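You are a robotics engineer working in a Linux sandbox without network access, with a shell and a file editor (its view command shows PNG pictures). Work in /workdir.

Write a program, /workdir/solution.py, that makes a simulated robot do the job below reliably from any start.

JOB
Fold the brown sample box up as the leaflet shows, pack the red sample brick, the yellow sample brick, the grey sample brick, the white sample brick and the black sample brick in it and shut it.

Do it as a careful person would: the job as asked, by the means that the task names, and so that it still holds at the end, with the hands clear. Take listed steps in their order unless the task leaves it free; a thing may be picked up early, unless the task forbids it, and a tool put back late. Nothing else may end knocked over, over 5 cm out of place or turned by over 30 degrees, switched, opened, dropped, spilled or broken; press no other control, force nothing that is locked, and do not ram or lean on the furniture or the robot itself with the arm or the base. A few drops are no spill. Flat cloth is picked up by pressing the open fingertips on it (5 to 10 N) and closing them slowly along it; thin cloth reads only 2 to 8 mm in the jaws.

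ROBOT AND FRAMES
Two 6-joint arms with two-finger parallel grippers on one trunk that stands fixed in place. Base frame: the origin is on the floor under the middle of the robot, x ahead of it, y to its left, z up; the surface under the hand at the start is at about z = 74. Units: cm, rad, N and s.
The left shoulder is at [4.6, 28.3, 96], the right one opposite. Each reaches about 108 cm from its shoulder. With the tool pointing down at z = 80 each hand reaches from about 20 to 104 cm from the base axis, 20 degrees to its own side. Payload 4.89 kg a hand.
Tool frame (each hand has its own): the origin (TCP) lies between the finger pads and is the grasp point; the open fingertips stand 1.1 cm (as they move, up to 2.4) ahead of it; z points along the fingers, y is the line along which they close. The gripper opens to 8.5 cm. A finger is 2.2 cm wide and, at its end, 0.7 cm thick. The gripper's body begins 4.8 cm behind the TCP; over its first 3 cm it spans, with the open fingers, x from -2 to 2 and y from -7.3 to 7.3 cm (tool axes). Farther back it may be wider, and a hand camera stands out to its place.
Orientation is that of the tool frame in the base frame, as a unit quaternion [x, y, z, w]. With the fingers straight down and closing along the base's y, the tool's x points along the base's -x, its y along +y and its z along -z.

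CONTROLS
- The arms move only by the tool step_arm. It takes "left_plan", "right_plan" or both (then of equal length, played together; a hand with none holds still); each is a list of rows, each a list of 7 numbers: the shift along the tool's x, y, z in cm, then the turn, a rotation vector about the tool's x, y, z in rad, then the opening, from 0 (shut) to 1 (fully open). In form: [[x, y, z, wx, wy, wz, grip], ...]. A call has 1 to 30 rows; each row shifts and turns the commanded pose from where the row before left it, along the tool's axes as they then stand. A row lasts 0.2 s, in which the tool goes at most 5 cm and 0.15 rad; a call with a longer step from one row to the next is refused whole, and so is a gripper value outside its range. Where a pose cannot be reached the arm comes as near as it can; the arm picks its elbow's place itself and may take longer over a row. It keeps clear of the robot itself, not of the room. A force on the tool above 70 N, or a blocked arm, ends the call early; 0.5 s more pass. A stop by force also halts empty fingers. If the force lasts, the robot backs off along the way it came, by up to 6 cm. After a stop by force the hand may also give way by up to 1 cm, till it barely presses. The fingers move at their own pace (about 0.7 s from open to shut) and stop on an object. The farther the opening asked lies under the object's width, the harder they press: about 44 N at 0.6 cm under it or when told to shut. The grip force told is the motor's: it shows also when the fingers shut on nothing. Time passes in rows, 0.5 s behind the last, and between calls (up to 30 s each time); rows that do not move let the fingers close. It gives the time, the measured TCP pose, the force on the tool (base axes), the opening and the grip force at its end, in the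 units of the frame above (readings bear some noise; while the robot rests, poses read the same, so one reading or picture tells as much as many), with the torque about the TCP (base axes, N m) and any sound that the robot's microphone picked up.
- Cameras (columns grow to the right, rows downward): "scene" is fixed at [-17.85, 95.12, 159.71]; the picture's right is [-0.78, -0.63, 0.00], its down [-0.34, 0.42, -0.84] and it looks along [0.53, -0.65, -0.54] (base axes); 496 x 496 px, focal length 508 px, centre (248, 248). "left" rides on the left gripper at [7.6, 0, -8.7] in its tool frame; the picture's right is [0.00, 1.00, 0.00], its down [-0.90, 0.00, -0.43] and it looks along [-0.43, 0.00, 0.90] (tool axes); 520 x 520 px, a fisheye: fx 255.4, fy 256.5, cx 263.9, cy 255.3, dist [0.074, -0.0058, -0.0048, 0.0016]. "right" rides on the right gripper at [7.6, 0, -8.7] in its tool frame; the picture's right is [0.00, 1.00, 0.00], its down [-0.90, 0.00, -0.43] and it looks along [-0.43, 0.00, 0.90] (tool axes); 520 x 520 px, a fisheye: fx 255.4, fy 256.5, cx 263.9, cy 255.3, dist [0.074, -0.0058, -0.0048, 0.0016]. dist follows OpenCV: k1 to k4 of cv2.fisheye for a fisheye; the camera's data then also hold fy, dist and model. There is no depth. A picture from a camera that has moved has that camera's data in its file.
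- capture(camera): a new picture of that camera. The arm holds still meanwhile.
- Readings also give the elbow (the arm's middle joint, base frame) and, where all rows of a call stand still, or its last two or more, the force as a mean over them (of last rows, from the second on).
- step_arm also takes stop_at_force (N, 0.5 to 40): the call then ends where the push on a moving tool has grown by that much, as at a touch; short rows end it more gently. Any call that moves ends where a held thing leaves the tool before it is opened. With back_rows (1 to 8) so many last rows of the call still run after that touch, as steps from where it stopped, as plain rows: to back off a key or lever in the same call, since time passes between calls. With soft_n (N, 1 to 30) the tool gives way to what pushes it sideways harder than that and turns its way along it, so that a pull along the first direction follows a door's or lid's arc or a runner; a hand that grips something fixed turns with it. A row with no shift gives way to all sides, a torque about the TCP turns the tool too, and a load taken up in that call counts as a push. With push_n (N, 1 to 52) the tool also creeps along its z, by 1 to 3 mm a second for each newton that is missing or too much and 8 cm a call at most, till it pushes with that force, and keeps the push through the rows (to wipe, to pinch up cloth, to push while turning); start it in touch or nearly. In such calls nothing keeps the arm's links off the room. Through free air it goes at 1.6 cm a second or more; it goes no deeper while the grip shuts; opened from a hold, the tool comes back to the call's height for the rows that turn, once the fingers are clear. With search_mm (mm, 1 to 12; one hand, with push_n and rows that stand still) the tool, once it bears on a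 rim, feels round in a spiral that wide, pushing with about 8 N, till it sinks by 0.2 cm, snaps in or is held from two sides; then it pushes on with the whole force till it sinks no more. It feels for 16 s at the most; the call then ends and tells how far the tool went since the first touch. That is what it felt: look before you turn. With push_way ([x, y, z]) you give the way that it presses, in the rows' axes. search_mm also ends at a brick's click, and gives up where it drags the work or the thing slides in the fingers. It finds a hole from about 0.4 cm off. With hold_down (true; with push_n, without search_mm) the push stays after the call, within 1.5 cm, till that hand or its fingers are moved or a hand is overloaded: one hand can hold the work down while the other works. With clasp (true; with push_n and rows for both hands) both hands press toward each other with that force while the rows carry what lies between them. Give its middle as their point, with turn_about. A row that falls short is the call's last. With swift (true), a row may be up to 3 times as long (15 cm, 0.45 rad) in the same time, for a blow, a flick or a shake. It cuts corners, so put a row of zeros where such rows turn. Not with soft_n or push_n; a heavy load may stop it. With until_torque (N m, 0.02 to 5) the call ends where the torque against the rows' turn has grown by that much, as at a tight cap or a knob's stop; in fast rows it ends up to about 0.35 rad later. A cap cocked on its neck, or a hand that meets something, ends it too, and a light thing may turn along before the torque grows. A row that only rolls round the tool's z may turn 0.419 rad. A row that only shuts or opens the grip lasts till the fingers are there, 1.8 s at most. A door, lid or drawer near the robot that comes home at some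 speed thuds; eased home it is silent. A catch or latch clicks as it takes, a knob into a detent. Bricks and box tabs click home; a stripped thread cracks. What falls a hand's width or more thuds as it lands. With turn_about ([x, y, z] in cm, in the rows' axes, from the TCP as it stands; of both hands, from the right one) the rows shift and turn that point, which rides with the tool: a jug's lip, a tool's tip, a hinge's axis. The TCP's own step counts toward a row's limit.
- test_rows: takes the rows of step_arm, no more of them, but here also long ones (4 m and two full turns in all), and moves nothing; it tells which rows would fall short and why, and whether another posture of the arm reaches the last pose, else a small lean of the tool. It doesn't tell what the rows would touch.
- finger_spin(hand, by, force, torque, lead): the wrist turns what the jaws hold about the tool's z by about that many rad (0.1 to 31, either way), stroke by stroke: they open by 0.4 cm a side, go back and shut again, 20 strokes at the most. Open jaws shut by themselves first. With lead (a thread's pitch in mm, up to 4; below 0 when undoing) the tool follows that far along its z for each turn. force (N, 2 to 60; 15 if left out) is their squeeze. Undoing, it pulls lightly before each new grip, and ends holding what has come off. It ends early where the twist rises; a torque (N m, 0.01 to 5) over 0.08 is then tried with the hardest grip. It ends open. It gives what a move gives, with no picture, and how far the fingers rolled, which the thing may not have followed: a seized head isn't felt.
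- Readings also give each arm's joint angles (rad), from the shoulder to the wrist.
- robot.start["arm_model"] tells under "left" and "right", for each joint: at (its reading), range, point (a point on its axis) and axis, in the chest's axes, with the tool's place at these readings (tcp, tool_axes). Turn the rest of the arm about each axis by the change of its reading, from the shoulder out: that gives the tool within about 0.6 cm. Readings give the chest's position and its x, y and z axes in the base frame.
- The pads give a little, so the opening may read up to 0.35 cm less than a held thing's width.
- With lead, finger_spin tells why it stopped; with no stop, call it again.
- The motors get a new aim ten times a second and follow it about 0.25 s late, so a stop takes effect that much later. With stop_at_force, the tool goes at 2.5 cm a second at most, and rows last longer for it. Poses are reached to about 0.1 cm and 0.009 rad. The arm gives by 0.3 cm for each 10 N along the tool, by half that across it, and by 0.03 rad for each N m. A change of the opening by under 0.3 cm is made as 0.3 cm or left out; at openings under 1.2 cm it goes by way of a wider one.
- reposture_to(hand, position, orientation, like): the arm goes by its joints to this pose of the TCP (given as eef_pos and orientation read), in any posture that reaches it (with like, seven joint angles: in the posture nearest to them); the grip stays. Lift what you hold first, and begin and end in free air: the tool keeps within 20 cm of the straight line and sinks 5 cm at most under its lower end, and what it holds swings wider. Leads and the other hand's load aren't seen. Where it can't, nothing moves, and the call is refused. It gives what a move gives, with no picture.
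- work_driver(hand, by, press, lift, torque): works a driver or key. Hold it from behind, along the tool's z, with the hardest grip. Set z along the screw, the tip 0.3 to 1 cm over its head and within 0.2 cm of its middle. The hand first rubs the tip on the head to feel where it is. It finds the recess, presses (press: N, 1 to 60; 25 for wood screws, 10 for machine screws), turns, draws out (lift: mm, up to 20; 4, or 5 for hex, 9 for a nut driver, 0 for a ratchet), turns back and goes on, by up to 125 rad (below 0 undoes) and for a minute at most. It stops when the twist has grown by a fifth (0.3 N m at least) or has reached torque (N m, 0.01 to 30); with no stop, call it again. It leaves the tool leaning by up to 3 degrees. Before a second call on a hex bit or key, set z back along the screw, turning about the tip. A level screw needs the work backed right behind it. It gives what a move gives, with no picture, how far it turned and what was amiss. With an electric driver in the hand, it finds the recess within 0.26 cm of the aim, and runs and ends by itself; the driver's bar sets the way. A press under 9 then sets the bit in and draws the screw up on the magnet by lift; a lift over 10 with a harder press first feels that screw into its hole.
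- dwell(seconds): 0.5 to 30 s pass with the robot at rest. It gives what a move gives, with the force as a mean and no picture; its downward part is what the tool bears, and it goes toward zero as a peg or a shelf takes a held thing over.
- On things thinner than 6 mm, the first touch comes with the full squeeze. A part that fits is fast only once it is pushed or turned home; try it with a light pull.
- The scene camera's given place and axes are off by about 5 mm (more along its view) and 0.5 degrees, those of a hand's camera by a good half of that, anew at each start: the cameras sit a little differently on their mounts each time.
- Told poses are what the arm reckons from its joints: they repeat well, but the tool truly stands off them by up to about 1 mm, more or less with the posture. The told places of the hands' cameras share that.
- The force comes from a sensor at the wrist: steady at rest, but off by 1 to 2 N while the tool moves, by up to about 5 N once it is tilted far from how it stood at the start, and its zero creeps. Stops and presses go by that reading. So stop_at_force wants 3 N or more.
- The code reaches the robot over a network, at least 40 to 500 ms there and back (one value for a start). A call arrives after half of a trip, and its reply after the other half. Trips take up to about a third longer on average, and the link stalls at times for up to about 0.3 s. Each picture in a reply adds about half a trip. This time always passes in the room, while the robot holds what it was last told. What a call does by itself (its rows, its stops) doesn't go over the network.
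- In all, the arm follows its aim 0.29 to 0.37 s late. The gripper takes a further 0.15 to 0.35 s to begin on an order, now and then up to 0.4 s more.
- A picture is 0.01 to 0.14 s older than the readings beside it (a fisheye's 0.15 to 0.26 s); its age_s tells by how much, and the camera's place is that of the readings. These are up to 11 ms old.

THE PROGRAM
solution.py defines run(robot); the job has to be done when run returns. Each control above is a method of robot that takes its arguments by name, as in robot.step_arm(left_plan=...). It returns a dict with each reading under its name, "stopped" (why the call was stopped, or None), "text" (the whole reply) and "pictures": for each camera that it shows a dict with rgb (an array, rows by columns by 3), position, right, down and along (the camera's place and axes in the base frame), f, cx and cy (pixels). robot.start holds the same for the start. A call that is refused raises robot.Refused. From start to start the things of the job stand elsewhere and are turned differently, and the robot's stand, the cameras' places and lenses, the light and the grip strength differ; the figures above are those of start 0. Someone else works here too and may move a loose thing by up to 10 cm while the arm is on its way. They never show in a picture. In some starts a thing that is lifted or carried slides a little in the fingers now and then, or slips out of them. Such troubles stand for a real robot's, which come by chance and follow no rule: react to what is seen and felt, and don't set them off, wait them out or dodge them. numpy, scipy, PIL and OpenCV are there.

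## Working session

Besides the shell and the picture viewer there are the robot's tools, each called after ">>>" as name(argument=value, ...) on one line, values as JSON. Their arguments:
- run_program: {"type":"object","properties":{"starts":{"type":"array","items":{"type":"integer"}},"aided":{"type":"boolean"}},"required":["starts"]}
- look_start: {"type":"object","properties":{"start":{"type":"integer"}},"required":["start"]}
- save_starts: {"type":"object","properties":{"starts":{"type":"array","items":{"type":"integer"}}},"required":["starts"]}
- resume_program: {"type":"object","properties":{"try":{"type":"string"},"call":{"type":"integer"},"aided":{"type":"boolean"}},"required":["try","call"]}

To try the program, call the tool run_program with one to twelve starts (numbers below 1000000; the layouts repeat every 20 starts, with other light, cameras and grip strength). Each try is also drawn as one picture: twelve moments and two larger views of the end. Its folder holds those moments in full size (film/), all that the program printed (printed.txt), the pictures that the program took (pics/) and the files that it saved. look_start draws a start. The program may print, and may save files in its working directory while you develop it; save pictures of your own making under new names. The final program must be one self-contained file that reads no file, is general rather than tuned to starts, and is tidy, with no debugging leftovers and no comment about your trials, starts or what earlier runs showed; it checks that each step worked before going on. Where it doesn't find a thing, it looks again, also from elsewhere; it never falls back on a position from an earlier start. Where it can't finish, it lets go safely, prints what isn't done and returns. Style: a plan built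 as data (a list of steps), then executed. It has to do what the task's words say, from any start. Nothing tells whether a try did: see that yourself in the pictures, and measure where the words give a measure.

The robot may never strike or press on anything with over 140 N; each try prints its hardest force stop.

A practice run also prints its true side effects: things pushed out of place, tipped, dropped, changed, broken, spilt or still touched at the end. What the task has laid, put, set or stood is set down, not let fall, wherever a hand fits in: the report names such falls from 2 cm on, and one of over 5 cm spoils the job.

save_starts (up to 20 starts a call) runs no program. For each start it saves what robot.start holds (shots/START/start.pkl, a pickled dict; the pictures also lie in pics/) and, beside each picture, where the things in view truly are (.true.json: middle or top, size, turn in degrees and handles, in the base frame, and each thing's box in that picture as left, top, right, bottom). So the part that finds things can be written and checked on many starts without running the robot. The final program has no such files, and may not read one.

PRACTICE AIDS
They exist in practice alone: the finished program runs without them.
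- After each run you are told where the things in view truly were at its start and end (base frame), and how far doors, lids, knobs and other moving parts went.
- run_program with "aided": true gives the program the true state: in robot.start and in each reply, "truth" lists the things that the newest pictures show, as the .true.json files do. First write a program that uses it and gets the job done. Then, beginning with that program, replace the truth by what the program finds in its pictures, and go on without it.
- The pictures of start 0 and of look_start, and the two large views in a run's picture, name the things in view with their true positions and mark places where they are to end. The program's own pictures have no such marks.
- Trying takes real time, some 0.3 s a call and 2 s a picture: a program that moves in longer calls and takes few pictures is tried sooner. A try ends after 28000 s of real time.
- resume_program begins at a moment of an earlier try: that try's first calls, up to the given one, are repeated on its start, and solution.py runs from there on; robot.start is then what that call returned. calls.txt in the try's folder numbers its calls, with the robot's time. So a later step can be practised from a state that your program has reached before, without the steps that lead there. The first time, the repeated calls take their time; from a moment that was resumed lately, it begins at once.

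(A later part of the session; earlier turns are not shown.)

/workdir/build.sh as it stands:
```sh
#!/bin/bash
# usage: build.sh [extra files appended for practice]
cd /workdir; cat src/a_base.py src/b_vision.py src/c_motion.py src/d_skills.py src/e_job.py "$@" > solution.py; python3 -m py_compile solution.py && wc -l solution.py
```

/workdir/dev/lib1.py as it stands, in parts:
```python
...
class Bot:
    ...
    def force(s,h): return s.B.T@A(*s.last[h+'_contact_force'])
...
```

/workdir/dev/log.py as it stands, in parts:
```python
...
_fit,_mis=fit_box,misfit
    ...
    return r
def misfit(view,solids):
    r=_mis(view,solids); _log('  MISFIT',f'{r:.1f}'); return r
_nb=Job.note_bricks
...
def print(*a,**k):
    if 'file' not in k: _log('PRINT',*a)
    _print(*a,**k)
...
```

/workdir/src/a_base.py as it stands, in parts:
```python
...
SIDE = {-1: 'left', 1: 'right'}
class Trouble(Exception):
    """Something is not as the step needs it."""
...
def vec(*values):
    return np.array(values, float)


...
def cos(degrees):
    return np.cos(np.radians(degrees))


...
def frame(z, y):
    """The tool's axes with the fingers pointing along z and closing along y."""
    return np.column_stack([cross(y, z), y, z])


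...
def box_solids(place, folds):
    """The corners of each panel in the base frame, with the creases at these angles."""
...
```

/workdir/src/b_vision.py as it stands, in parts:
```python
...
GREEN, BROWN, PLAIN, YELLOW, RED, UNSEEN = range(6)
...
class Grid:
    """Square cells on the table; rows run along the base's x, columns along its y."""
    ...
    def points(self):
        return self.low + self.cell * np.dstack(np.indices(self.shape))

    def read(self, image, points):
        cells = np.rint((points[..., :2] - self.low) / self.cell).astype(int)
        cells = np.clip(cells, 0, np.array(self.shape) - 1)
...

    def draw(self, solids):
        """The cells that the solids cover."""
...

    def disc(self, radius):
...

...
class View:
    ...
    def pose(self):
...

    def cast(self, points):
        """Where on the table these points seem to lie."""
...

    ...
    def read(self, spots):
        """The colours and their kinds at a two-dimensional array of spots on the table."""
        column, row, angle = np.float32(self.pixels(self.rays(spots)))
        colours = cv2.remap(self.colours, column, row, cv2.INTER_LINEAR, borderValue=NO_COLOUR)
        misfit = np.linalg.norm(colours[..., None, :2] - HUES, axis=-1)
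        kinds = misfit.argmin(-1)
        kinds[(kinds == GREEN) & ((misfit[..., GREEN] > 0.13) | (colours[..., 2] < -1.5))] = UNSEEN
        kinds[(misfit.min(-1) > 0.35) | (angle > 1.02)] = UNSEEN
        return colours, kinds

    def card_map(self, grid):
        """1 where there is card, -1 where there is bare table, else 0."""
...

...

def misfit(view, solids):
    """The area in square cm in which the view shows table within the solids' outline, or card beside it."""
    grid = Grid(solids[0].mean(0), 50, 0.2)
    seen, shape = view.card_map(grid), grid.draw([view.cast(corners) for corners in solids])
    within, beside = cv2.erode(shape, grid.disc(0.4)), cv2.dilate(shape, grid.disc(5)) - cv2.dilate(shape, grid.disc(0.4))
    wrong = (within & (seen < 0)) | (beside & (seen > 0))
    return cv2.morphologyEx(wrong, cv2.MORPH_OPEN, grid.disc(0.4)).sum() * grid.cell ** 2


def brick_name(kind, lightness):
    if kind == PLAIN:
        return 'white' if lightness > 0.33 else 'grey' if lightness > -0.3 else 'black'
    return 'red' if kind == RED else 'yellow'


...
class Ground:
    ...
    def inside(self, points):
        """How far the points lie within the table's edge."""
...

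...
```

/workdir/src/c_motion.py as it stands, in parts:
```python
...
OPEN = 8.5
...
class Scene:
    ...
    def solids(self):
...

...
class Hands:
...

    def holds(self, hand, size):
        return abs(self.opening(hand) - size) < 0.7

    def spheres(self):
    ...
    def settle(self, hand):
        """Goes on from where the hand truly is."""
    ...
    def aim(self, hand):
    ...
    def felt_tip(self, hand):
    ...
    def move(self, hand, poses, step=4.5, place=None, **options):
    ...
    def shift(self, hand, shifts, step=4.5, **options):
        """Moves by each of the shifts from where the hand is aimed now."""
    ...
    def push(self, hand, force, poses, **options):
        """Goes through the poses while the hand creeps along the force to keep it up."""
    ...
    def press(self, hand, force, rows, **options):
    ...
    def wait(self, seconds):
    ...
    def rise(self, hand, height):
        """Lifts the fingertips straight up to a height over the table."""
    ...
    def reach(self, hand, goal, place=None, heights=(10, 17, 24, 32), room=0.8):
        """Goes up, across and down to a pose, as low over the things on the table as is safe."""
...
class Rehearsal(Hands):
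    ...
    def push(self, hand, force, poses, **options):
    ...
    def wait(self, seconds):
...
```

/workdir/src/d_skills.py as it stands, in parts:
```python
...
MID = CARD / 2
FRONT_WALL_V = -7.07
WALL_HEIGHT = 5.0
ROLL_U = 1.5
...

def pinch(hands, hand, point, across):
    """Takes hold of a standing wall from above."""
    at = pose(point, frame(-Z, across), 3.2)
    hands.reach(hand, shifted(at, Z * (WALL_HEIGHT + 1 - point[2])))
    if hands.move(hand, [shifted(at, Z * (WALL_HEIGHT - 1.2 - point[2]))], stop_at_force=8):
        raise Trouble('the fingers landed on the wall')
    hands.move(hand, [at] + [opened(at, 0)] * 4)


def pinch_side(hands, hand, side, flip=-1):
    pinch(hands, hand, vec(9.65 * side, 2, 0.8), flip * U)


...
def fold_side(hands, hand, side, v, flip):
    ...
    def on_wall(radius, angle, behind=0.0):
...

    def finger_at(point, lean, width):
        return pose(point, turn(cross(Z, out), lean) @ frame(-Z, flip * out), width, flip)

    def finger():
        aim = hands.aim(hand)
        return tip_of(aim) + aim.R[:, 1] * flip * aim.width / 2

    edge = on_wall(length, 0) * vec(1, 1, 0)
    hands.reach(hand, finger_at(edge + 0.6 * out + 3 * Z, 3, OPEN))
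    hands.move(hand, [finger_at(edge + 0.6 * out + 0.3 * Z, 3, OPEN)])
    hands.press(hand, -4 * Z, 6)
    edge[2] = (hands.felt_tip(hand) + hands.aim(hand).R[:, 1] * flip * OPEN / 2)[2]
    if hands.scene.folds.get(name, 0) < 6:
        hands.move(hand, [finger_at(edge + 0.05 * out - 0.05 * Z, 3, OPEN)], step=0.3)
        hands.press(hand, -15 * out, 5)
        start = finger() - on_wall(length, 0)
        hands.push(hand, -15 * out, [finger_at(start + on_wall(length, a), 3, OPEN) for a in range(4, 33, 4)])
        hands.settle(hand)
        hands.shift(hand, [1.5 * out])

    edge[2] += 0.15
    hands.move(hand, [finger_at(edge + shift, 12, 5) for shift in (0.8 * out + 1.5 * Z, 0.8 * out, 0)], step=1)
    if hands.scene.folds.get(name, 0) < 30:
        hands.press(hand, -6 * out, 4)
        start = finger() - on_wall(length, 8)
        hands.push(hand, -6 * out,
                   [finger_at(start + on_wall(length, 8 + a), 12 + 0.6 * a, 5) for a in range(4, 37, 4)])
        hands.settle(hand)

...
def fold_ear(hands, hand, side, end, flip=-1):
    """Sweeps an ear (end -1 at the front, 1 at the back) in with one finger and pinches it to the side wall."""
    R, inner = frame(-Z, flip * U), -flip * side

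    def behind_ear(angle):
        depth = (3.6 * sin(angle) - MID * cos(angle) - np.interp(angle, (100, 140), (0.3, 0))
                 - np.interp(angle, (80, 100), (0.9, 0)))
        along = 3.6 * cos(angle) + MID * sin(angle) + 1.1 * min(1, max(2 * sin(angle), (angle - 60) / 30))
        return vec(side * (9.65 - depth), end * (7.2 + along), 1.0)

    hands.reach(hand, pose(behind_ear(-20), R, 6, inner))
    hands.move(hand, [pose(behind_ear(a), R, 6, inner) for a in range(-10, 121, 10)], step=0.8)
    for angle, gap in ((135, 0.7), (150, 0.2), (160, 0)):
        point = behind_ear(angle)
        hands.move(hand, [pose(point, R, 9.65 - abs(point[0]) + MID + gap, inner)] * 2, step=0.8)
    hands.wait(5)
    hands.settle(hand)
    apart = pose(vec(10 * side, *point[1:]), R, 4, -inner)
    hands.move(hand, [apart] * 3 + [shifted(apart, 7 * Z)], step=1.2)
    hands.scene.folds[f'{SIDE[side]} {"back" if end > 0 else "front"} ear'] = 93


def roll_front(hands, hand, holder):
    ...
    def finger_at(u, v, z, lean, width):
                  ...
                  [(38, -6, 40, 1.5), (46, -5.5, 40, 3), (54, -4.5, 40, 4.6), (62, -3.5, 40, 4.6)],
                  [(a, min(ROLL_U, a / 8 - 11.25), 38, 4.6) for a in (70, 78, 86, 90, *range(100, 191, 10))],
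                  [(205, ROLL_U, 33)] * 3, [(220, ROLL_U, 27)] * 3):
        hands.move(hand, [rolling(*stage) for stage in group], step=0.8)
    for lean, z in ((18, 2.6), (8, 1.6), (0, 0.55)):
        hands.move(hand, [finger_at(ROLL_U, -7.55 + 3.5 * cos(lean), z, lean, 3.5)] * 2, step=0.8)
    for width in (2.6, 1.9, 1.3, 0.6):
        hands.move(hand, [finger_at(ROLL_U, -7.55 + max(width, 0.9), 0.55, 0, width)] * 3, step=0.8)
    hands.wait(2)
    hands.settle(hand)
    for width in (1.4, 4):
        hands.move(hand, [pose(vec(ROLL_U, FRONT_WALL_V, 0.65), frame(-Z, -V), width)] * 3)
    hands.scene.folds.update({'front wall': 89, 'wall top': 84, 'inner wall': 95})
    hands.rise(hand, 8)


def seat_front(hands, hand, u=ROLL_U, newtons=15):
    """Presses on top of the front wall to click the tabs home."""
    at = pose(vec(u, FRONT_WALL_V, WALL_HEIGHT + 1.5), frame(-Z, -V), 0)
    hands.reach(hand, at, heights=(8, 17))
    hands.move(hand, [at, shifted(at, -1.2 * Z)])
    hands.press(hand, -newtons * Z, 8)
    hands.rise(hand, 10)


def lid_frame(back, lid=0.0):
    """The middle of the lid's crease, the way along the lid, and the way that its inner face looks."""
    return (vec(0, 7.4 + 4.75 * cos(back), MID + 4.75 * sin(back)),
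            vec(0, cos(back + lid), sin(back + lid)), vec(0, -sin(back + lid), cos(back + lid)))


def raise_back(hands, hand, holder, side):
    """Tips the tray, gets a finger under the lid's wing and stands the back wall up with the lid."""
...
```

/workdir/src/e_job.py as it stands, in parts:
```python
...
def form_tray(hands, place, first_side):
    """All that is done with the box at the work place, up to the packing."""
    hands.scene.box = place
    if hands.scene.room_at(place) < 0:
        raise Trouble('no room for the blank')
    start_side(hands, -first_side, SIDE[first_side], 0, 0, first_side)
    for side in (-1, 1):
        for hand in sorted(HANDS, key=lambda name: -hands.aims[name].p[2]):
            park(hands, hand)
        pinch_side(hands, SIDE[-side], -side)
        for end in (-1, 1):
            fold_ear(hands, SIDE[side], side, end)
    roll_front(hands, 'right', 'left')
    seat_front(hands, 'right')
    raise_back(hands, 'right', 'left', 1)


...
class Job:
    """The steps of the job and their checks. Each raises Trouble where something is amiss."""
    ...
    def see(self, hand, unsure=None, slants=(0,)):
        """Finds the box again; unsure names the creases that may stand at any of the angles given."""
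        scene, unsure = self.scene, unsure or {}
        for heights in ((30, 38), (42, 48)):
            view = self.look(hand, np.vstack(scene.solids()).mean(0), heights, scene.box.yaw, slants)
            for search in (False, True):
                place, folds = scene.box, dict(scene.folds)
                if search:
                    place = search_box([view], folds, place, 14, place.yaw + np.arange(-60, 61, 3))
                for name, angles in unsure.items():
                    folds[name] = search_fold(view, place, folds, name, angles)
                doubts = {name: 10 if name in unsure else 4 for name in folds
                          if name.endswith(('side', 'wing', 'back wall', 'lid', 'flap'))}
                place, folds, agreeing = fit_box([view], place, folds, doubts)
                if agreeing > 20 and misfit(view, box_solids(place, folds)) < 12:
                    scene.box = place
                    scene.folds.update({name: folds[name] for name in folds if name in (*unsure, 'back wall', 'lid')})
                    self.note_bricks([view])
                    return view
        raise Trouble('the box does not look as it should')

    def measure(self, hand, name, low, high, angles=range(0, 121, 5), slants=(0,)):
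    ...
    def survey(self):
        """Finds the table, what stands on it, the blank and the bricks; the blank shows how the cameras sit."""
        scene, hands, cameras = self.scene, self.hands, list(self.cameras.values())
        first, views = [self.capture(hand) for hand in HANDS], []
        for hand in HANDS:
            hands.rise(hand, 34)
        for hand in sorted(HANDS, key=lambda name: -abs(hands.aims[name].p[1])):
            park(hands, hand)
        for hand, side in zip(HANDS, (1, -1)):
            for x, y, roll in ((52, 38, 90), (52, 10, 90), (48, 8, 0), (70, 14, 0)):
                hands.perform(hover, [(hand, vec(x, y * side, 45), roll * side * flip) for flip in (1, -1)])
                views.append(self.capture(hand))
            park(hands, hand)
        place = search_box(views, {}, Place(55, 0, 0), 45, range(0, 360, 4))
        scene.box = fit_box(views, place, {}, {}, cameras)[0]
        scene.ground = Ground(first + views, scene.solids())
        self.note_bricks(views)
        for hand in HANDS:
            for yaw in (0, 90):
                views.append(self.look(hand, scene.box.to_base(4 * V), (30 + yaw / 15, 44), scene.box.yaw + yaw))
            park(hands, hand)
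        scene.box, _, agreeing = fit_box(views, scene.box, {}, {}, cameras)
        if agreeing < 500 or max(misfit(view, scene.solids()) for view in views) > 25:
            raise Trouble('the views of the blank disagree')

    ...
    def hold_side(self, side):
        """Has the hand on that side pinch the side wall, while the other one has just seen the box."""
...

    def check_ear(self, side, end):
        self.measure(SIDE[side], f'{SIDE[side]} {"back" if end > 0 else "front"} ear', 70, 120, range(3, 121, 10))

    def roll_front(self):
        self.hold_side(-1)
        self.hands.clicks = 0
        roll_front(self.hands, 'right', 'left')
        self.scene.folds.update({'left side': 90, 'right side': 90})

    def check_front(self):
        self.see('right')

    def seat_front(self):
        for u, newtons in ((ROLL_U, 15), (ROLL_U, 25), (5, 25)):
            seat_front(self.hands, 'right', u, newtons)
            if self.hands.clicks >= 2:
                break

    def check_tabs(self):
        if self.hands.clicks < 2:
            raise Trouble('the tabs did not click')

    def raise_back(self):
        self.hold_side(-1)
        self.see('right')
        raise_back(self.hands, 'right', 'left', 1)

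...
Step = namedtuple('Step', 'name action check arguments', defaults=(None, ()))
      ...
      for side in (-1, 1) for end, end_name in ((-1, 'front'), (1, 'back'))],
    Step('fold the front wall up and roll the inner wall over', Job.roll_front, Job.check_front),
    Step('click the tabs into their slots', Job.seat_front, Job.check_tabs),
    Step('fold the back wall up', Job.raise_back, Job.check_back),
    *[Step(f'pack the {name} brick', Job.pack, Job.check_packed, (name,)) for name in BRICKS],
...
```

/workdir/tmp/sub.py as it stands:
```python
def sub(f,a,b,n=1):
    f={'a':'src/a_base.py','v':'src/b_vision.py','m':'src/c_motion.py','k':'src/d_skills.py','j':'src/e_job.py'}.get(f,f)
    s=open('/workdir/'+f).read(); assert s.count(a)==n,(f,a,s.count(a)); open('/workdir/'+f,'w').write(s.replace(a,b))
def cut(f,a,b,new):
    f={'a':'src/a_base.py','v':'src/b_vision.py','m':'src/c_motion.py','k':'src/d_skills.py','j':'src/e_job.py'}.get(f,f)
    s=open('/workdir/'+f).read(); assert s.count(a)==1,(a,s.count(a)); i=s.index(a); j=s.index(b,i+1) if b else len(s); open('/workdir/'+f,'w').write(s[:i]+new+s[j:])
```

```bash
cd /workdir; cat > tmp/e1.py <<'E'
exec(open('/workdir/tmp/sub.py').read())
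sub('v',"""        kinds[(kinds == GREEN) & ((misfit[..., GREEN] > 0.13) | (colours[..., 2] < -1.5))] = UNSEEN
""","""        kinds[(kinds == GREEN) & (misfit[..., GREEN] > 0.13)] = UNSEEN
        kinds[np.isin(kinds, (GREEN, BROWN)) & (colours[..., 2] < -1.5)] = UNSEEN
""")
cut('v','def misfit(view, solids):','def brick_name','''def misfit(view, solids, ground):
    """The area in square cm in which the view shows table within the solids' outline, or card beside it."""
    grid = Grid(solids[0].mean(0), 50, 0.2)
    seen, shape = view.card_map(grid), grid.draw([view.cast(corners) for corners in solids])
    within = cv2.erode(shape, grid.disc(0.4))
    beside = cv2.dilate(shape, grid.disc(5)) - cv2.dilate(shape, grid.disc(0.4))
    wrong = (within & (seen < 0)) | (beside & (seen > 0) & (ground.inside(grid.points()) > 2))
    return cv2.morphologyEx(wrong, cv2.MORPH_OPEN, grid.disc(0.4)).sum() * grid.cell ** 2


''')
sub('j','misfit(view, box_solids(place, folds)) < 12','misfit(view, box_solids(place, folds), scene.ground) < 12')
sub('j','misfit(view, scene.solids()) for','misfit(view, scene.solids(), scene.ground) for')
sub('dev/log.py',"""def misfit(view,solids):
    r=_mis(view,solids)""","""def misfit(view,solids,g):
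    r=_mis(view,solids,g)""")

# side wall
cut('k',"    edge = on_wall(length, 0) * vec(1, 1, 0)","    edge[2] += 0.15",'''    def find_edge():
        """Feels for the table beside the wall, and slides in until the wall's edge stops the finger."""
        for dig in (0.07, 0.15, 0.25):
            hands.move(hand, [finger_at(edge + 0.7 * out + z * Z, 3, OPEN) for z in (1.5, 0.2)])
            hands.press(hand, -7 * Z, 8)
            table = (hands.felt_tip(hand) + hands.aim(hand).R[:, 1] * flip * OPEN / 2)[2]
            if hands.scene.folds.get(name, 0) >= 6:
                return table
            hands.move(hand, [finger_at(edge + 0.05 * out + (table - dig) * Z, 3, OPEN)], step=0.3)
            hands.press(hand, -15 * out, 5)
            if (hands.felt_tip(hand) - edge) @ out + OPEN / 2 > -0.85:
                return table
            hands.shift(hand, [1.5 * Z])
        raise Trouble(f'the finger slides over the {name}')

    edge = on_wall(length, 0) * vec(1, 1, 0)
    hands.reach(hand, finger_at(edge + 0.7 * out + 3 * Z, 3, OPEN))
    edge[2] = find_edge()
    if hands.scene.folds.get(name, 0) < 6:
        start = finger() - on_wall(length, 0)
        hands.push(hand, -15 * out, [finger_at(start + on_wall(length, a), 3, OPEN) for a in range(4, 33, 4)])
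        hands.settle(hand)
        hands.shift(hand, [1.5 * out])

''')
E
python3 tmp/e1.py; grep -n "def fold_side" -A62 src/d_skills.py
```

```text
82:def fold_side(hands, hand, side, v, flip):
83-    """Pries a side wall off the table by its edge, gets a finger under it and bends it over."""
84-    name, out, length = SIDE[side] + ' side', side * U, 4.6
85-
86-    def on_wall(radius, angle, behind=0.0):
87-        return (vec(9.65 * side, v, MID) + out * (radius * cos(angle) + behind * sin(angle))
88-                + Z * (radius * sin(angle) - behind * cos(angle)))
89-
90-    def finger_at(point, lean, width):
91-        return pose(point, turn(cross(Z, out), lean) @ frame(-Z, flip * out), width, flip)
92-
93-    def finger():
94-        aim = hands.aim(hand)
95-        return tip_of(aim) + aim.R[:, 1] * flip * aim.width / 2
96-
97-    def find_edge():
98-        """Feels for the table beside the wall, and slides in until the wall's edge stops the finger."""
99-        for dig in (0.07, 0.15, 0.25):
100-            hands.move(hand, [finger_at(edge + 0.7 * out + z * Z, 3, OPEN) for z in (1.5, 0.2)])
101-            hands.press(hand, -7 * Z, 8)
102-            table = (hands.felt_tip(hand) + hands.aim(hand).R[:, 1] * flip * OPEN / 2)[2]
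103-            if hands.scene.folds.get(name, 0) >= 6:
104-                return table
105-            hands.move(hand, [finger_at(edge + 0.05 * out + (table - dig) * Z, 3, OPEN)], step=0.3)
106-            hands.press(hand, -15 * out, 5)
107-            if (hands.felt_tip(hand) - edge) @ out + OPEN / 2 > -0.85:
108-                return table
109-            hands.shift(hand, [1.5 * Z])
110-        raise Trouble(f'the finger slides over the {name}')
111-
112-    edge = on_wall(length, 0) * vec(1, 1, 0)
113-    hands.reach(hand, finger_at(edge + 0.7 * out + 3 * Z, 3, OPEN))
114-    edge[2] = find_edge()
115-    if hands.scene.folds.get(name, 0) < 6:
116-        start = finger() - on_wall(length, 0)
117-        hands.push(hand, -15 * out, [finger_at(start + on_wall(length, a), 3, OPEN) for a in range(4, 33, 4)])
118-        hands.settle(hand)
119-        hands.shift(hand, [1.5 * out])
120-
121-    edge[2] += 0.15
122-    hands.move(hand, [finger_at(edge + shift, 12, 5) for shift in (0.8 * out + 1.5 * Z, 0.8 * out, 0)], step=1)
123-    if hands.scene.folds.get(name, 0) < 30:
124-        hands.press(hand, -6 * out, 4)
125-        start = finger() - on_wall(length, 8)
126-        hands.push(hand, -6 * out,
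127-                   [finger_at(start + on_wall(length, 8 + a), 12 + 0.6 * a, 5) for a in range(4, 37, 4)])
128-        hands.settle(hand)
129-
130-    angles = np.linspace(60, 155, 10)
131-    hands.move(hand, [finger_at(on_wall(3, a, MID), 33.6, 5) for a in angles], step=0.8)
132-    hands.wait(6)
133-    hands.move(hand, [finger_at(on_wall(3, a, MID), 33.6, 5) for a in angles[::-1] + 2], step=0.8)
134-    hands.scene.folds[name] = 84
135-    hands.rise(hand, 12)
136-
137-
138-def fold_ear(hands, hand, side, end, flip=-1):
139-    """Sweeps an ear (end -1 at the front, 1 at the back) in with one finger and pinches it to the side wall."""
140-    R, inner = frame(-Z, flip * U), -flip * side
141-
142-    def behind_ear(angle):
143-        depth = (3.6 * sin(angle) - MID * cos(angle) - np.interp(angle, (100, 140), (0.3, 0))
144-                 - np.interp(angle, (80, 100), (0.9, 0)))
```

```bash
cd /workdir; cat > tmp/e2.py <<'E'
exec(open('/workdir/tmp/sub.py').read())
sub('k','OPEN / 2 > -0.85','OPEN / 2 > -0.6')
cut('k',"    def behind_ear(angle):","    for angle, gap in ((135",'''    def behind_ear(angle):
        """The finger's pad when a corner of the finger bears on the ear; the ear's end is kept off the floor."""
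        radius = np.interp(angle, (0, 35, 90, 90.1, 110, 140), (3.0, 4.4, 4.3, 3.0, 3.0, 3.6))
        depth = radius * sin(angle) - MID * cos(angle) - 1.3 * (angle <= 90)
        along = radius * cos(angle) + MID * sin(angle) + 1.1
        return vec(side * (9.65 - depth), end * (7.2 + along), np.interp(angle, (50, 100, 135), (0.8, 1.15, 1.0)))

    def sweep(angles, **options):
        return hands.move(hand, [pose(behind_ear(a), R, 6, inner) for a in angles], step=0.8, **options)

    lean = 90 - hands.scene.folds[SIDE[side] + ' side']
    hands.reach(hand, pose(behind_ear(-10) + side * (0.8 + 4.6 * sin(lean)) * U, R, 6, inner))
    if sweep(range(-10, 121, 10), stop_at_force=6):
        sweep(range(int(np.interp(-end * hands.aim(hand).p[1], (-12, -6), (0, 120))), -11, -10))
        raise Trouble('the ear sticks')
''')
E
python3 - <<'E'
import numpy as np
sin=lambda a:np.sin(np.radians(a)); cos=lambda a:np.cos(np.radians(a))
for a in list(range(-10,121,10))+[135,150,160]:
    r=np.interp(a,(0,35,90,90.1,110,140),(3.0,4.4,4.3,3.0,3.0,3.6))
    new=(r*sin(a)-.125*cos(a)-1.3*(a<=90), r*cos(a)+.125*sin(a)+1.1)
    old=(3.6*sin(a)-.125*cos(a)-np.interp(a,(100,140),(.3,0))-np.interp(a,(80,100),(.9,0)), 3.6*cos(a)+.125*sin(a)+1.1*min(1,max(2*sin(a),(a-60)/30)))
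    print(a,np.round(old,2),np.round(new,2))
E
```

```text
-10 [-1.95  3.14] [-1.94  4.03]
0 [-1.32  3.6 ] [-1.42  4.1 ]
10 [-0.7   3.95] [-0.83  4.47]
20 [-0.09  4.18] [-0.12  4.71]
30 [0.49 4.28] [0.69 4.8 ]
40 [1.02 3.94] [1.43 4.54]
50 [1.48 3.51] [1.97 4.01]
60 [1.86 3.01] [2.41 3.39]
70 [2.14 2.45] [2.73 2.7 ]
80 [2.32 1.85] [2.93 1.97]
90 [2.85 1.23] [3.   1.23]
100 [3.27 0.6 ] [2.98 0.7 ]
110 [ 3.2  -0.01] [2.86 0.19]
120 [ 3.03 -0.59] [ 2.83 -0.39]
135 [ 2.6  -1.36] [ 2.56 -1.29]
150 [ 1.91 -1.96] [ 1.91 -1.96]
160 [ 1.35 -2.24] [ 1.35 -2.24]
```

```bash
cd /workdir; cat > tmp/e2.py <<'E'
exec(open('/workdir/tmp/sub.py').read())
sub('k','OPEN / 2 > -0.85','OPEN / 2 > -0.6')
cut('k',"    def behind_ear(angle):","    for angle, gap in ((135",'''    def behind_ear(angle, lift=0.35):
        """The finger's pad when a corner of the finger bears on the ear and draws its end up off the floor."""
        radius = np.interp(angle, (0, 35, 90, 90.1, 110, 140), (3, 4.4, 4.3, 3, 3, 3.6))
        depth = radius * sin(angle) - MID * cos(angle) - 1.3 * (angle <= 90)
        along = radius * cos(angle) + MID * sin(angle) + 1.1
        return vec(side * (9.65 - depth), end * (7.2 + along), np.interp(angle, (50, 100, 135), (0.8, 0.8 + lift, 1)))

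    lean = max(0, 90 - hands.scene.folds[SIDE[side] + ' side'])
    hands.reach(hand, pose(behind_ear(-10) + side * (0.6 + 4.6 * sin(lean)) * U, R, 6, inner))
    unloaded = hands.force(hand)
    for lift in (0.35, 0.8, 1.2):
        hands.move(hand, [pose(behind_ear(a, lift), R, 6, inner) for a in range(0, 121, 10)], step=0.8)
        if np.linalg.norm(hands.force(hand) - unloaded) < 4.5:
            break
        hands.move(hand, [pose(behind_ear(a), R, 6, inner) for a in range(110, -1, -10)], step=0.8)
    else:
        raise Trouble('the ear sticks')
''')
sub('m','''    def holds(self, hand, size):
        return abs(''','''    def force(self, hand):
        return vec(*self.reading[hand + '_contact_force'])

    def holds(self, hand, size):
        return abs(''')
sub('m','''    def holds(self, hand, size):
        return True
''','''    def force(self, hand):
        return np.zeros(3)

    def holds(self, hand, size):
        return True
''')
cut('k',"    hands.wait(2)\n    hands.settle(hand)\n    for width in (1.4, 4):","def lid_frame",'''    hands.wait(2)
    hands.move(hand, [astride_front(0.6, 1.5)] * 3)
    hands.scene.folds.update({'front wall': 89, 'wall top': 84, 'inner wall': 95})


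def astride_front(z, width):
    return pose(vec(ROLL_U, FRONT_WALL_V, z), frame(-Z, -V), width)


def draw_tabs_down(hands, hand, width=0.6):
    """Squeezes the doubled front wall, which brings the tabs over their slots, and slides down it."""
    hands.move(hand, [astride_front(1.6, 1.5)] + [astride_front(1.6, width)] * 4)
    hands.move(hand, [astride_front(z, width) for z in (1.2, 0.8, 0.5, 0.2, 0, 0, 0, 0.8)], step=0.5)
    hands.move(hand, [astride_front(0.9, 3.2)] * 3 + [astride_front(8, 3.2)])


def seat_front(hands, hand, newtons=22):
    """Presses on top of the front wall to push the tabs home."""
    hands.move(hand, [astride_front(8, 0)] * 3 + [astride_front(WALL_HEIGHT + 0.3, 0)])
    hands.press(hand, -newtons * Z, 8)
    hands.rise(hand, 8)


''')
sub('j',"""    seat_front(hands, 'right')
    raise_back""","""    draw_tabs_down(hands, 'right')
    seat_front(hands, 'right')
    raise_back""")
cut('j',"    def check_ear(self, side, end):","    def raise_back(self):",'''    def check_ear(self, side, end):
        self.measure(SIDE[side], f'{SIDE[side]} {"back" if end > 0 else "front"} ear', 70, 120, range(3, 121, 10))

    def roll_front(self):
        hands = self.hands
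        self.hold_side(-1)
        hands.clicks = 0
        roll_front(hands, 'right', 'left')
        self.scene.folds.update({'left side': 90, 'right side': 90})
        for width in (0.6, 0, 0.7):
            draw_tabs_down(hands, 'right', width)
            seat_front(hands, 'right')
            if hands.clicks >= 2:
                return
            hands.move('right', [astride_front(8, 3.2)] * 3 + [astride_front(1.6, 3.2)])
        raise Trouble('the tabs did not click')

    def check_front(self):
        self.see('right')

''')
sub('j',"""    Step('fold the front wall up and roll the inner wall over', Job.roll_front, Job.check_front),
    Step('click the tabs into their slots', Job.seat_front, Job.check_tabs),
""","""    Step('fold the front wall up and over, and click its tabs home', Job.roll_front, Job.check_front),
""")
sub('j',"""        self.hold_side(-1)
        self.see('right')
        raise_back""","""        self.hold_side(-1)
        raise_back""")
E
python3 tmp/e2.py; ./build.sh; OMP_NUM_THREADS=1 timeout 500 python3 tmp/fake.py 1 7 14 2>&1 | tail -8
```

```text
1717 solution.py
1 FAIL fold one side wall up KeyError('right side')
    [('fold_first_side', 1523), ('plan_start', 1444), ('choose', 770), ('rehearse', 761), ('form_tray', 1247), ('fold_ear', 989)]
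7 FAIL fold one side wall up KeyError('left side')
    [('fold_first_side', 1523), ('plan_start', 1444), ('choose', 770), ('rehearse', 761), ('form_tray', 1247), ('fold_ear', 989)]
14 FAIL fold one side wall up KeyError('left side')
    [('fold_first_side', 1523), ('plan_start', 1444), ('choose', 770), ('rehearse', 761), ('form_tray', 1247), ('fold_ear', 989)]
```

```bash
cd /workdir; cat > tmp/e3.py <<'E'
exec(open('/workdir/tmp/sub.py').read())
sub('j',"""        raise Trouble('no room for the blank')
""","""        raise Trouble('no room for the blank')
    hands.scene.folds[SIDE[first_side] + ' side'] = 84
""")
sub('j',"""                    scene.folds.update({name: folds[name] for name in folds if name in (*unsure, 'back wall', 'lid')})
""","""                    scene.folds.update({name: folds[name] for name in folds
                                        if name in unsure or name.endswith(('side', 'back wall', 'lid'))})
""")
sub('k','''def pinch(hands, hand, point, across):
    """Takes hold of a standing wall from above."""
    at = pose(point, frame(-Z, across), 3.2)''','''def overhang(hands, side):
    """How far the top of a side wall stands out beyond its foot."""
    return max(0, 4.6 * cos(hands.scene.folds.get(SIDE[side] + ' side', 90)))


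def pinch(hands, hand, point, across, width=3.2):
    """Takes hold of a standing wall from above."""
    at = pose(point, frame(-Z, across), width)''')
sub('k',"    pinch(hands, hand, vec(9.65 * side, 2, 0.8), flip * U)","    pinch(hands, hand, vec(9.65 * side, 2, 0.8), flip * U, min(7, 2.4 + 2 * overhang(hands, side)))")
sub('k',"""    lean = max(0, 90 - hands.scene.folds[SIDE[side] + ' side'])
    hands.reach(hand, pose(behind_ear(-10) + side * (0.6 + 4.6 * sin(lean)) * U, R, 6, inner))""","""    hands.reach(hand, pose(behind_ear(-10) + side * (0.6 + overhang(hands, side)) * U, R, 6, inner))""")
sub('k','''def overhang(hands, side):''','''def leaning_out(hands, side):''')
sub('k','overhang(hands, side)','leaning_out(hands, side)',2)
E
python3 tmp/e3.py; ./build.sh; OMP_NUM_THREADS=1 timeout 550 python3 tmp/fake.py 1 7 14 2>&1 | tail -8
```

```text
1723 solution.py
1 FAIL fold the front wall up and over, and click its tabs home Trouble('the tabs did not click')
    [('roll_front', 1596)]
7 FAIL fold the front wall up and over, and click its tabs home Trouble('the tabs did not click')
    [('roll_front', 1596)]
14 FAIL fold the front wall up and over, and click its tabs home Trouble('the tabs did not click')
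    [('roll_front', 1596)]
```

```bash
cd /workdir; cat tmp/fake.py
```

```text
"""Offline dry run: kinematic fake robot + ray-cast pictures of the believed box, true bricks, leaflet and table."""
import sys,pickle,json,time,glob,traceback
G={}; exec(compile(''.join(open(f'/workdir/src/{f}.py').read() for f in 'a_base b_vision c_motion d_skills e_job'.split()),'solution.py','exec'),G); globals().update({k:v for k,v in G.items() if k[0]!='_'})
np.set_printoptions(precision=2,suppress=True,linewidth=200)
def truth(i):
    T={}
    for f in glob.glob(f'/workdir/shots/{i}/pics/*.true.json'):
        t=json.load(open(f)); T.update({x['name']:x for x in (t['things'] if isinstance(t,dict) else t)})
    return T
def table_of(s):
    vs=[View(s['pictures'][h],Camera(),np.zeros((0,4))) for h in HANDS]; g=Grid((60,0),vec(60,100),0.5)
    bare=np.any([v.read(g.points())[1]==GREEN for v in vs],axis=0).astype(np.uint8); bare=cv2.morphologyEx(bare,cv2.MORPH_OPEN,g.disc(2))
    (cx,cy),(a,b),t=cv2.minAreaRect(g.points()[bare>0].astype(np.float32))
    if abs(wrap(2*t))>90: a,b,t=b,a,t-90
    t=wrap(2*t)/2; far=Place(cx,cy,t).to_base(vec(a/2,0,0)); P=Place(far[0],far[1],t)
    return P.to_base(np.array([(-73,-b/2,0),(0,-b/2,0),(0,b/2,0),(-73,b/2,0)]))
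BASE=np.log(vec(95,118,98)+4)
def col(h,l): return tuple(map(float,np.exp(BASE+vec(h[0],0,h[1])+l-(h[0]+h[1])/3)-4))
COL={'table':col((0,0),0),'card':col(HUES[1],.23),'red':col(HUES[4],-.1),'yellow':col(HUES[3],.35),'grey':col((.2,.19),0),'white':col((.22,.08),.62),'black':col((.22,.15),-.6),'off':col((.25,.1),.2)}
LEAF={8:(82,47),9:(74,41),10:(80,47),11:(79,32),14:(85,31),15:(94,35),16:(86,34),18:(77,38)}
class Fake:
    class Refused(Exception): pass
    def __init__(s,i):
        s.start=pickle.load(open(f'/workdir/shots/{i}/start.pkl','rb')); T=truth(i); s.T=T; s.table=table_of(s.start)
        s.pose={h:Pose(vec(*s.start[h+'_eef_pos']),Rotation.from_quat(s.start[h+'_orientation']).as_matrix(),8.5) for h in HANDS}
        b=T['brown sample box']; s.box0=Place(*b['centre'][:2],b['yaw']); s.moved=False
        s.bricks={n:Brick(Place(*T[n+' sample brick']['centre'][:2],T[n+' sample brick']['yaw']),3,1.9) for n in BRICKS}
        L=T.get('leaflet') or dict(centre=LEAF.get(i,(82,42)),yaw=-90); s.leaf=Place(*L['centre'][:2],L['yaw']).to_base(np.array([(u,v,z) for u in (-21,21) for v,z in ((-9.65,0),(9.65,0),(0,26.5))]))
        s.across=0; s.held={}; s.clock=0; s.calls=0; s.pics=0; s.job=None; s.moves=0; s.low=99; s.arms={h:Arm(s.start['arm_model'][h],s.start) for h in HANDS}
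        s.leafpts=cKDTree(np.vstack([np.linspace(np.linspace(s.leaf[k],s.leaf[k+3],30),np.linspace(s.leaf[2],s.leaf[5],30),20).reshape(-1,3) for k in (0,1)]))
        s.start=dict(s.start,pictures={h:s.render(h) for h in HANDS})
    def reply(s,text=''):
        r={'stopped':None,'text':text,'clock':s.clock}
        for h,a in s.pose.items(): r.update({h+'_eef_pos':a.p,h+'_orientation':Rotation.from_matrix(a.R).as_quat(),h+'_opening':s.span-0.1 if h in s.held else a.width,h+'_contact_force':[0,0,0],h+'_joint angles':np.insert(s.arms[h].inverse(a),2,0)})
        return r
    def step_arm(s,left_plan=None,right_plan=None,**kw):
        s.calls+=1
        for h,plan in (('left',left_plan),('right',right_plan)):
            if not plan: continue
            assert len(plan)<=30; s.clock+=0.2*len(plan)+0.8
            for r in plan:
                assert np.linalg.norm(r[:3])<=5 and np.linalg.norm(r[3:6])<=0.15 and 0<=r[6]<=1,r
                a=s.pose[h]; a=s.pose[h]=Pose(a.p+a.R@r[:3],a.R@Rotation.from_rotvec(r[3:6]).as_matrix(),r[6]*8.5)
                q=s.arms[h].inverse(a); assert q is not None and s.arms[h].slack(q)>-0.0,('joint',h,q)
                sp=np.vstack([hand_spheres(a),s.arms[h].spheres(a,q)]); s.low=min(s.low,np.min(s.leafpts.query(sp[:,:3])[0]-sp[:,3]))
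                if h in s.held:
                    s.bricks[s.held[h]]=Brick(Place(*a.p[:2],np.degrees(np.arctan2(a.R[1,1],a.R[0,1]))+90*(s.span<4)),3,1.9)
                    if a.width>s.span: del s.held[h]
                elif min(abs(a.width-5.2),abs(a.width-1.8))<0.01 and a.p[2]<77.5:
                    for n,b in s.bricks.items():
                        if np.linalg.norm(b.place.origin[:2]-a.p[:2])<1: s.held[h]=n; s.moves+=1; s.span=a.width+1.2; s.across+=s.span<4
        return s.reply('heard: click, click' if kw.get('push_n')==15 and kw['push_way'][2]>0.9 else '')
    def dwell(s,seconds): s.clock+=seconds; return s.reply()
    def render(s,h):
        a=s.pose[h]; p=dict(s.start['pictures'][h]); p.update(position=a.p+a.R@LENS,right=a.R@V,down=a.R@unit(vec(-.9016,0,-.4326)),along=a.R@unit(vec(-.4326,0,.9016)))
        if not hasattr(s,'ray'):
            q=np.dstack(np.indices((520,520))[::-1]).reshape(-1,1,2).astype(float); xy=(q[:,0]-(p['cx'],p['cy']))/(p['f'],p['fy']); td=np.linalg.norm(xy,axis=1)+1e-9
            t=np.linspace(0,1.4,500); th=np.interp(td,t*np.polyval([*p['dist'][::-1],1],t*t),t); s.ray=np.column_stack([xy/td[:,None]*np.sin(th)[:,None],np.cos(th)])
        p['rgb']=np.zeros((520,520,3),np.uint8); v=View(p,Camera(),np.zeros((0,4))); g=Grid(p['position'],90,0.1); im=np.zeros(g.shape+(3,),np.uint8); im[:]=COL['off']
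        def draw(P,c): cv2.fillConvexPoly(im,cv2.convexHull(np.rint((np.clip(v.cast(P),-500,500)-g.low)[:,::-1]/g.cell*16).astype(np.int32)),COL[c],shift=4)
        draw(s.table,'table'); sc=s.job.scene if s.job else None
        if sc and sc.folds and any(f>30 for f in sc.folds.values()): s.moved=True
        for P in (sc.solids() if s.moved else box_solids(s.box0,{})): draw(P,'card')
        if not(sc and sc.folds.get('lid',0)>50):
            for n,b in s.bricks.items(): draw(b.corners(),n)
        draw(s.leaf,'white')
        d=s.ray@np.column_stack([p['right'],p['down'],p['along']]).T; ok=d[:,2]<-0.05; Q=(p['position'][:2]+d[:,:2]*((TABLE-p['position'][2])/np.minimum(d[:,2],-0.05))[:,None]-g.low)/g.cell
        Q=Q.reshape(520,520,2).astype(np.float32); rgb=cv2.remap(im,Q[...,1],Q[...,0],cv2.INTER_LINEAR); rgb[~ok.reshape(520,520)]=0
        for poly in ([(185,295),(120,350),(30,480),(180,520),(175,350)],[(350,295),(415,350),(505,480),(355,520),(360,350)],[(170,420),(370,420),(370,520),(170,520)]): cv2.fillPoly(rgb,[np.array(poly)],(25,24,25))
        p['rgb']=rgb; return p
    def capture(s,camera): s.pics+=1; return dict(s.reply(),pictures={camera:s.render(camera)})
def dry(i,verbose=False):
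    r=Fake(i); job=r.job=Job(r); t0=time.time(); info=[]
    for st in PLAN:
        t1=time.time()
        try:
            st.action(job,*st.arguments)
            if st.check: st.check(job,*st.arguments)
        except Exception as e:
            print(i,'FAIL',st.name,repr(e)); tb=traceback.extract_tb(e.__traceback__); print('   ',[(f.name,f.lineno) for f in tb][1:]); pickle.dump(1,open('/dev/null','wb')); return r,job
        b=job.scene.box
        if 'bring' in st.name or 'wing' in st.name: info.append(f'({b.x:.0f},{b.y:.0f},{b.yaw:.0f})')
        if verbose: print(st.name,f'{r.clock:.0f}s cpu {time.time()-t1:.1f}')
    print(i,'ok',job.start_options,*info,f'aside {r.moves-5}/{r.across} leaf {r.low:.1f} sim {r.clock:.0f}s calls {r.calls} pics {r.pics} cpu {time.time()-t0:.0f}'); return r,job
if __name__=='__main__':
    for i in map(int,sys.argv[1:]): dry(i,len(sys.argv)==2)
```

```bash
cd /workdir; sed -i "s/kw.get('push_n')==15/kw.get('push_n')==22/" tmp/fake.py; (OMP_NUM_THREADS=1 timeout 550 python3 tmp/fake.py 1 7 2>&1 | tail -8) & (OMP_NUM_THREADS=1 timeout 550 python3 tmp/fake.py 14 10 2>&1 | tail -8); wait; ./build.sh dev/log.py
```

```text
14 ok (-1, 'left', 0, 0, 1) (55,-22,-90) (55,0,-180) (47,-11,-150) aside 2/0 leaf 10.9 sim 960s calls 472 pics 53 cpu 24
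10 ok (1, 'left', 0, 0, 1) (51,2,-90) (55,0,-180) (47,-11,-150) aside 4/0 leaf 7.0 sim 1024s calls 504 pics 55 cpu 24
1 ok (1, 'right', 0, 0, 1) (51,2,-90) (55,0,180) (47,-11,-150) aside 4/0 leaf 4.9 sim 1027s calls 506 pics 56 cpu 35
7 ok (-1, 'right', 0, 40, 1) (51,-30,-114) (51,-6,-180) (47,-11,-150) aside 3/0 leaf 2.6 sim 989s calls 490 pics 54 cpu 43
1800 solution.py
```

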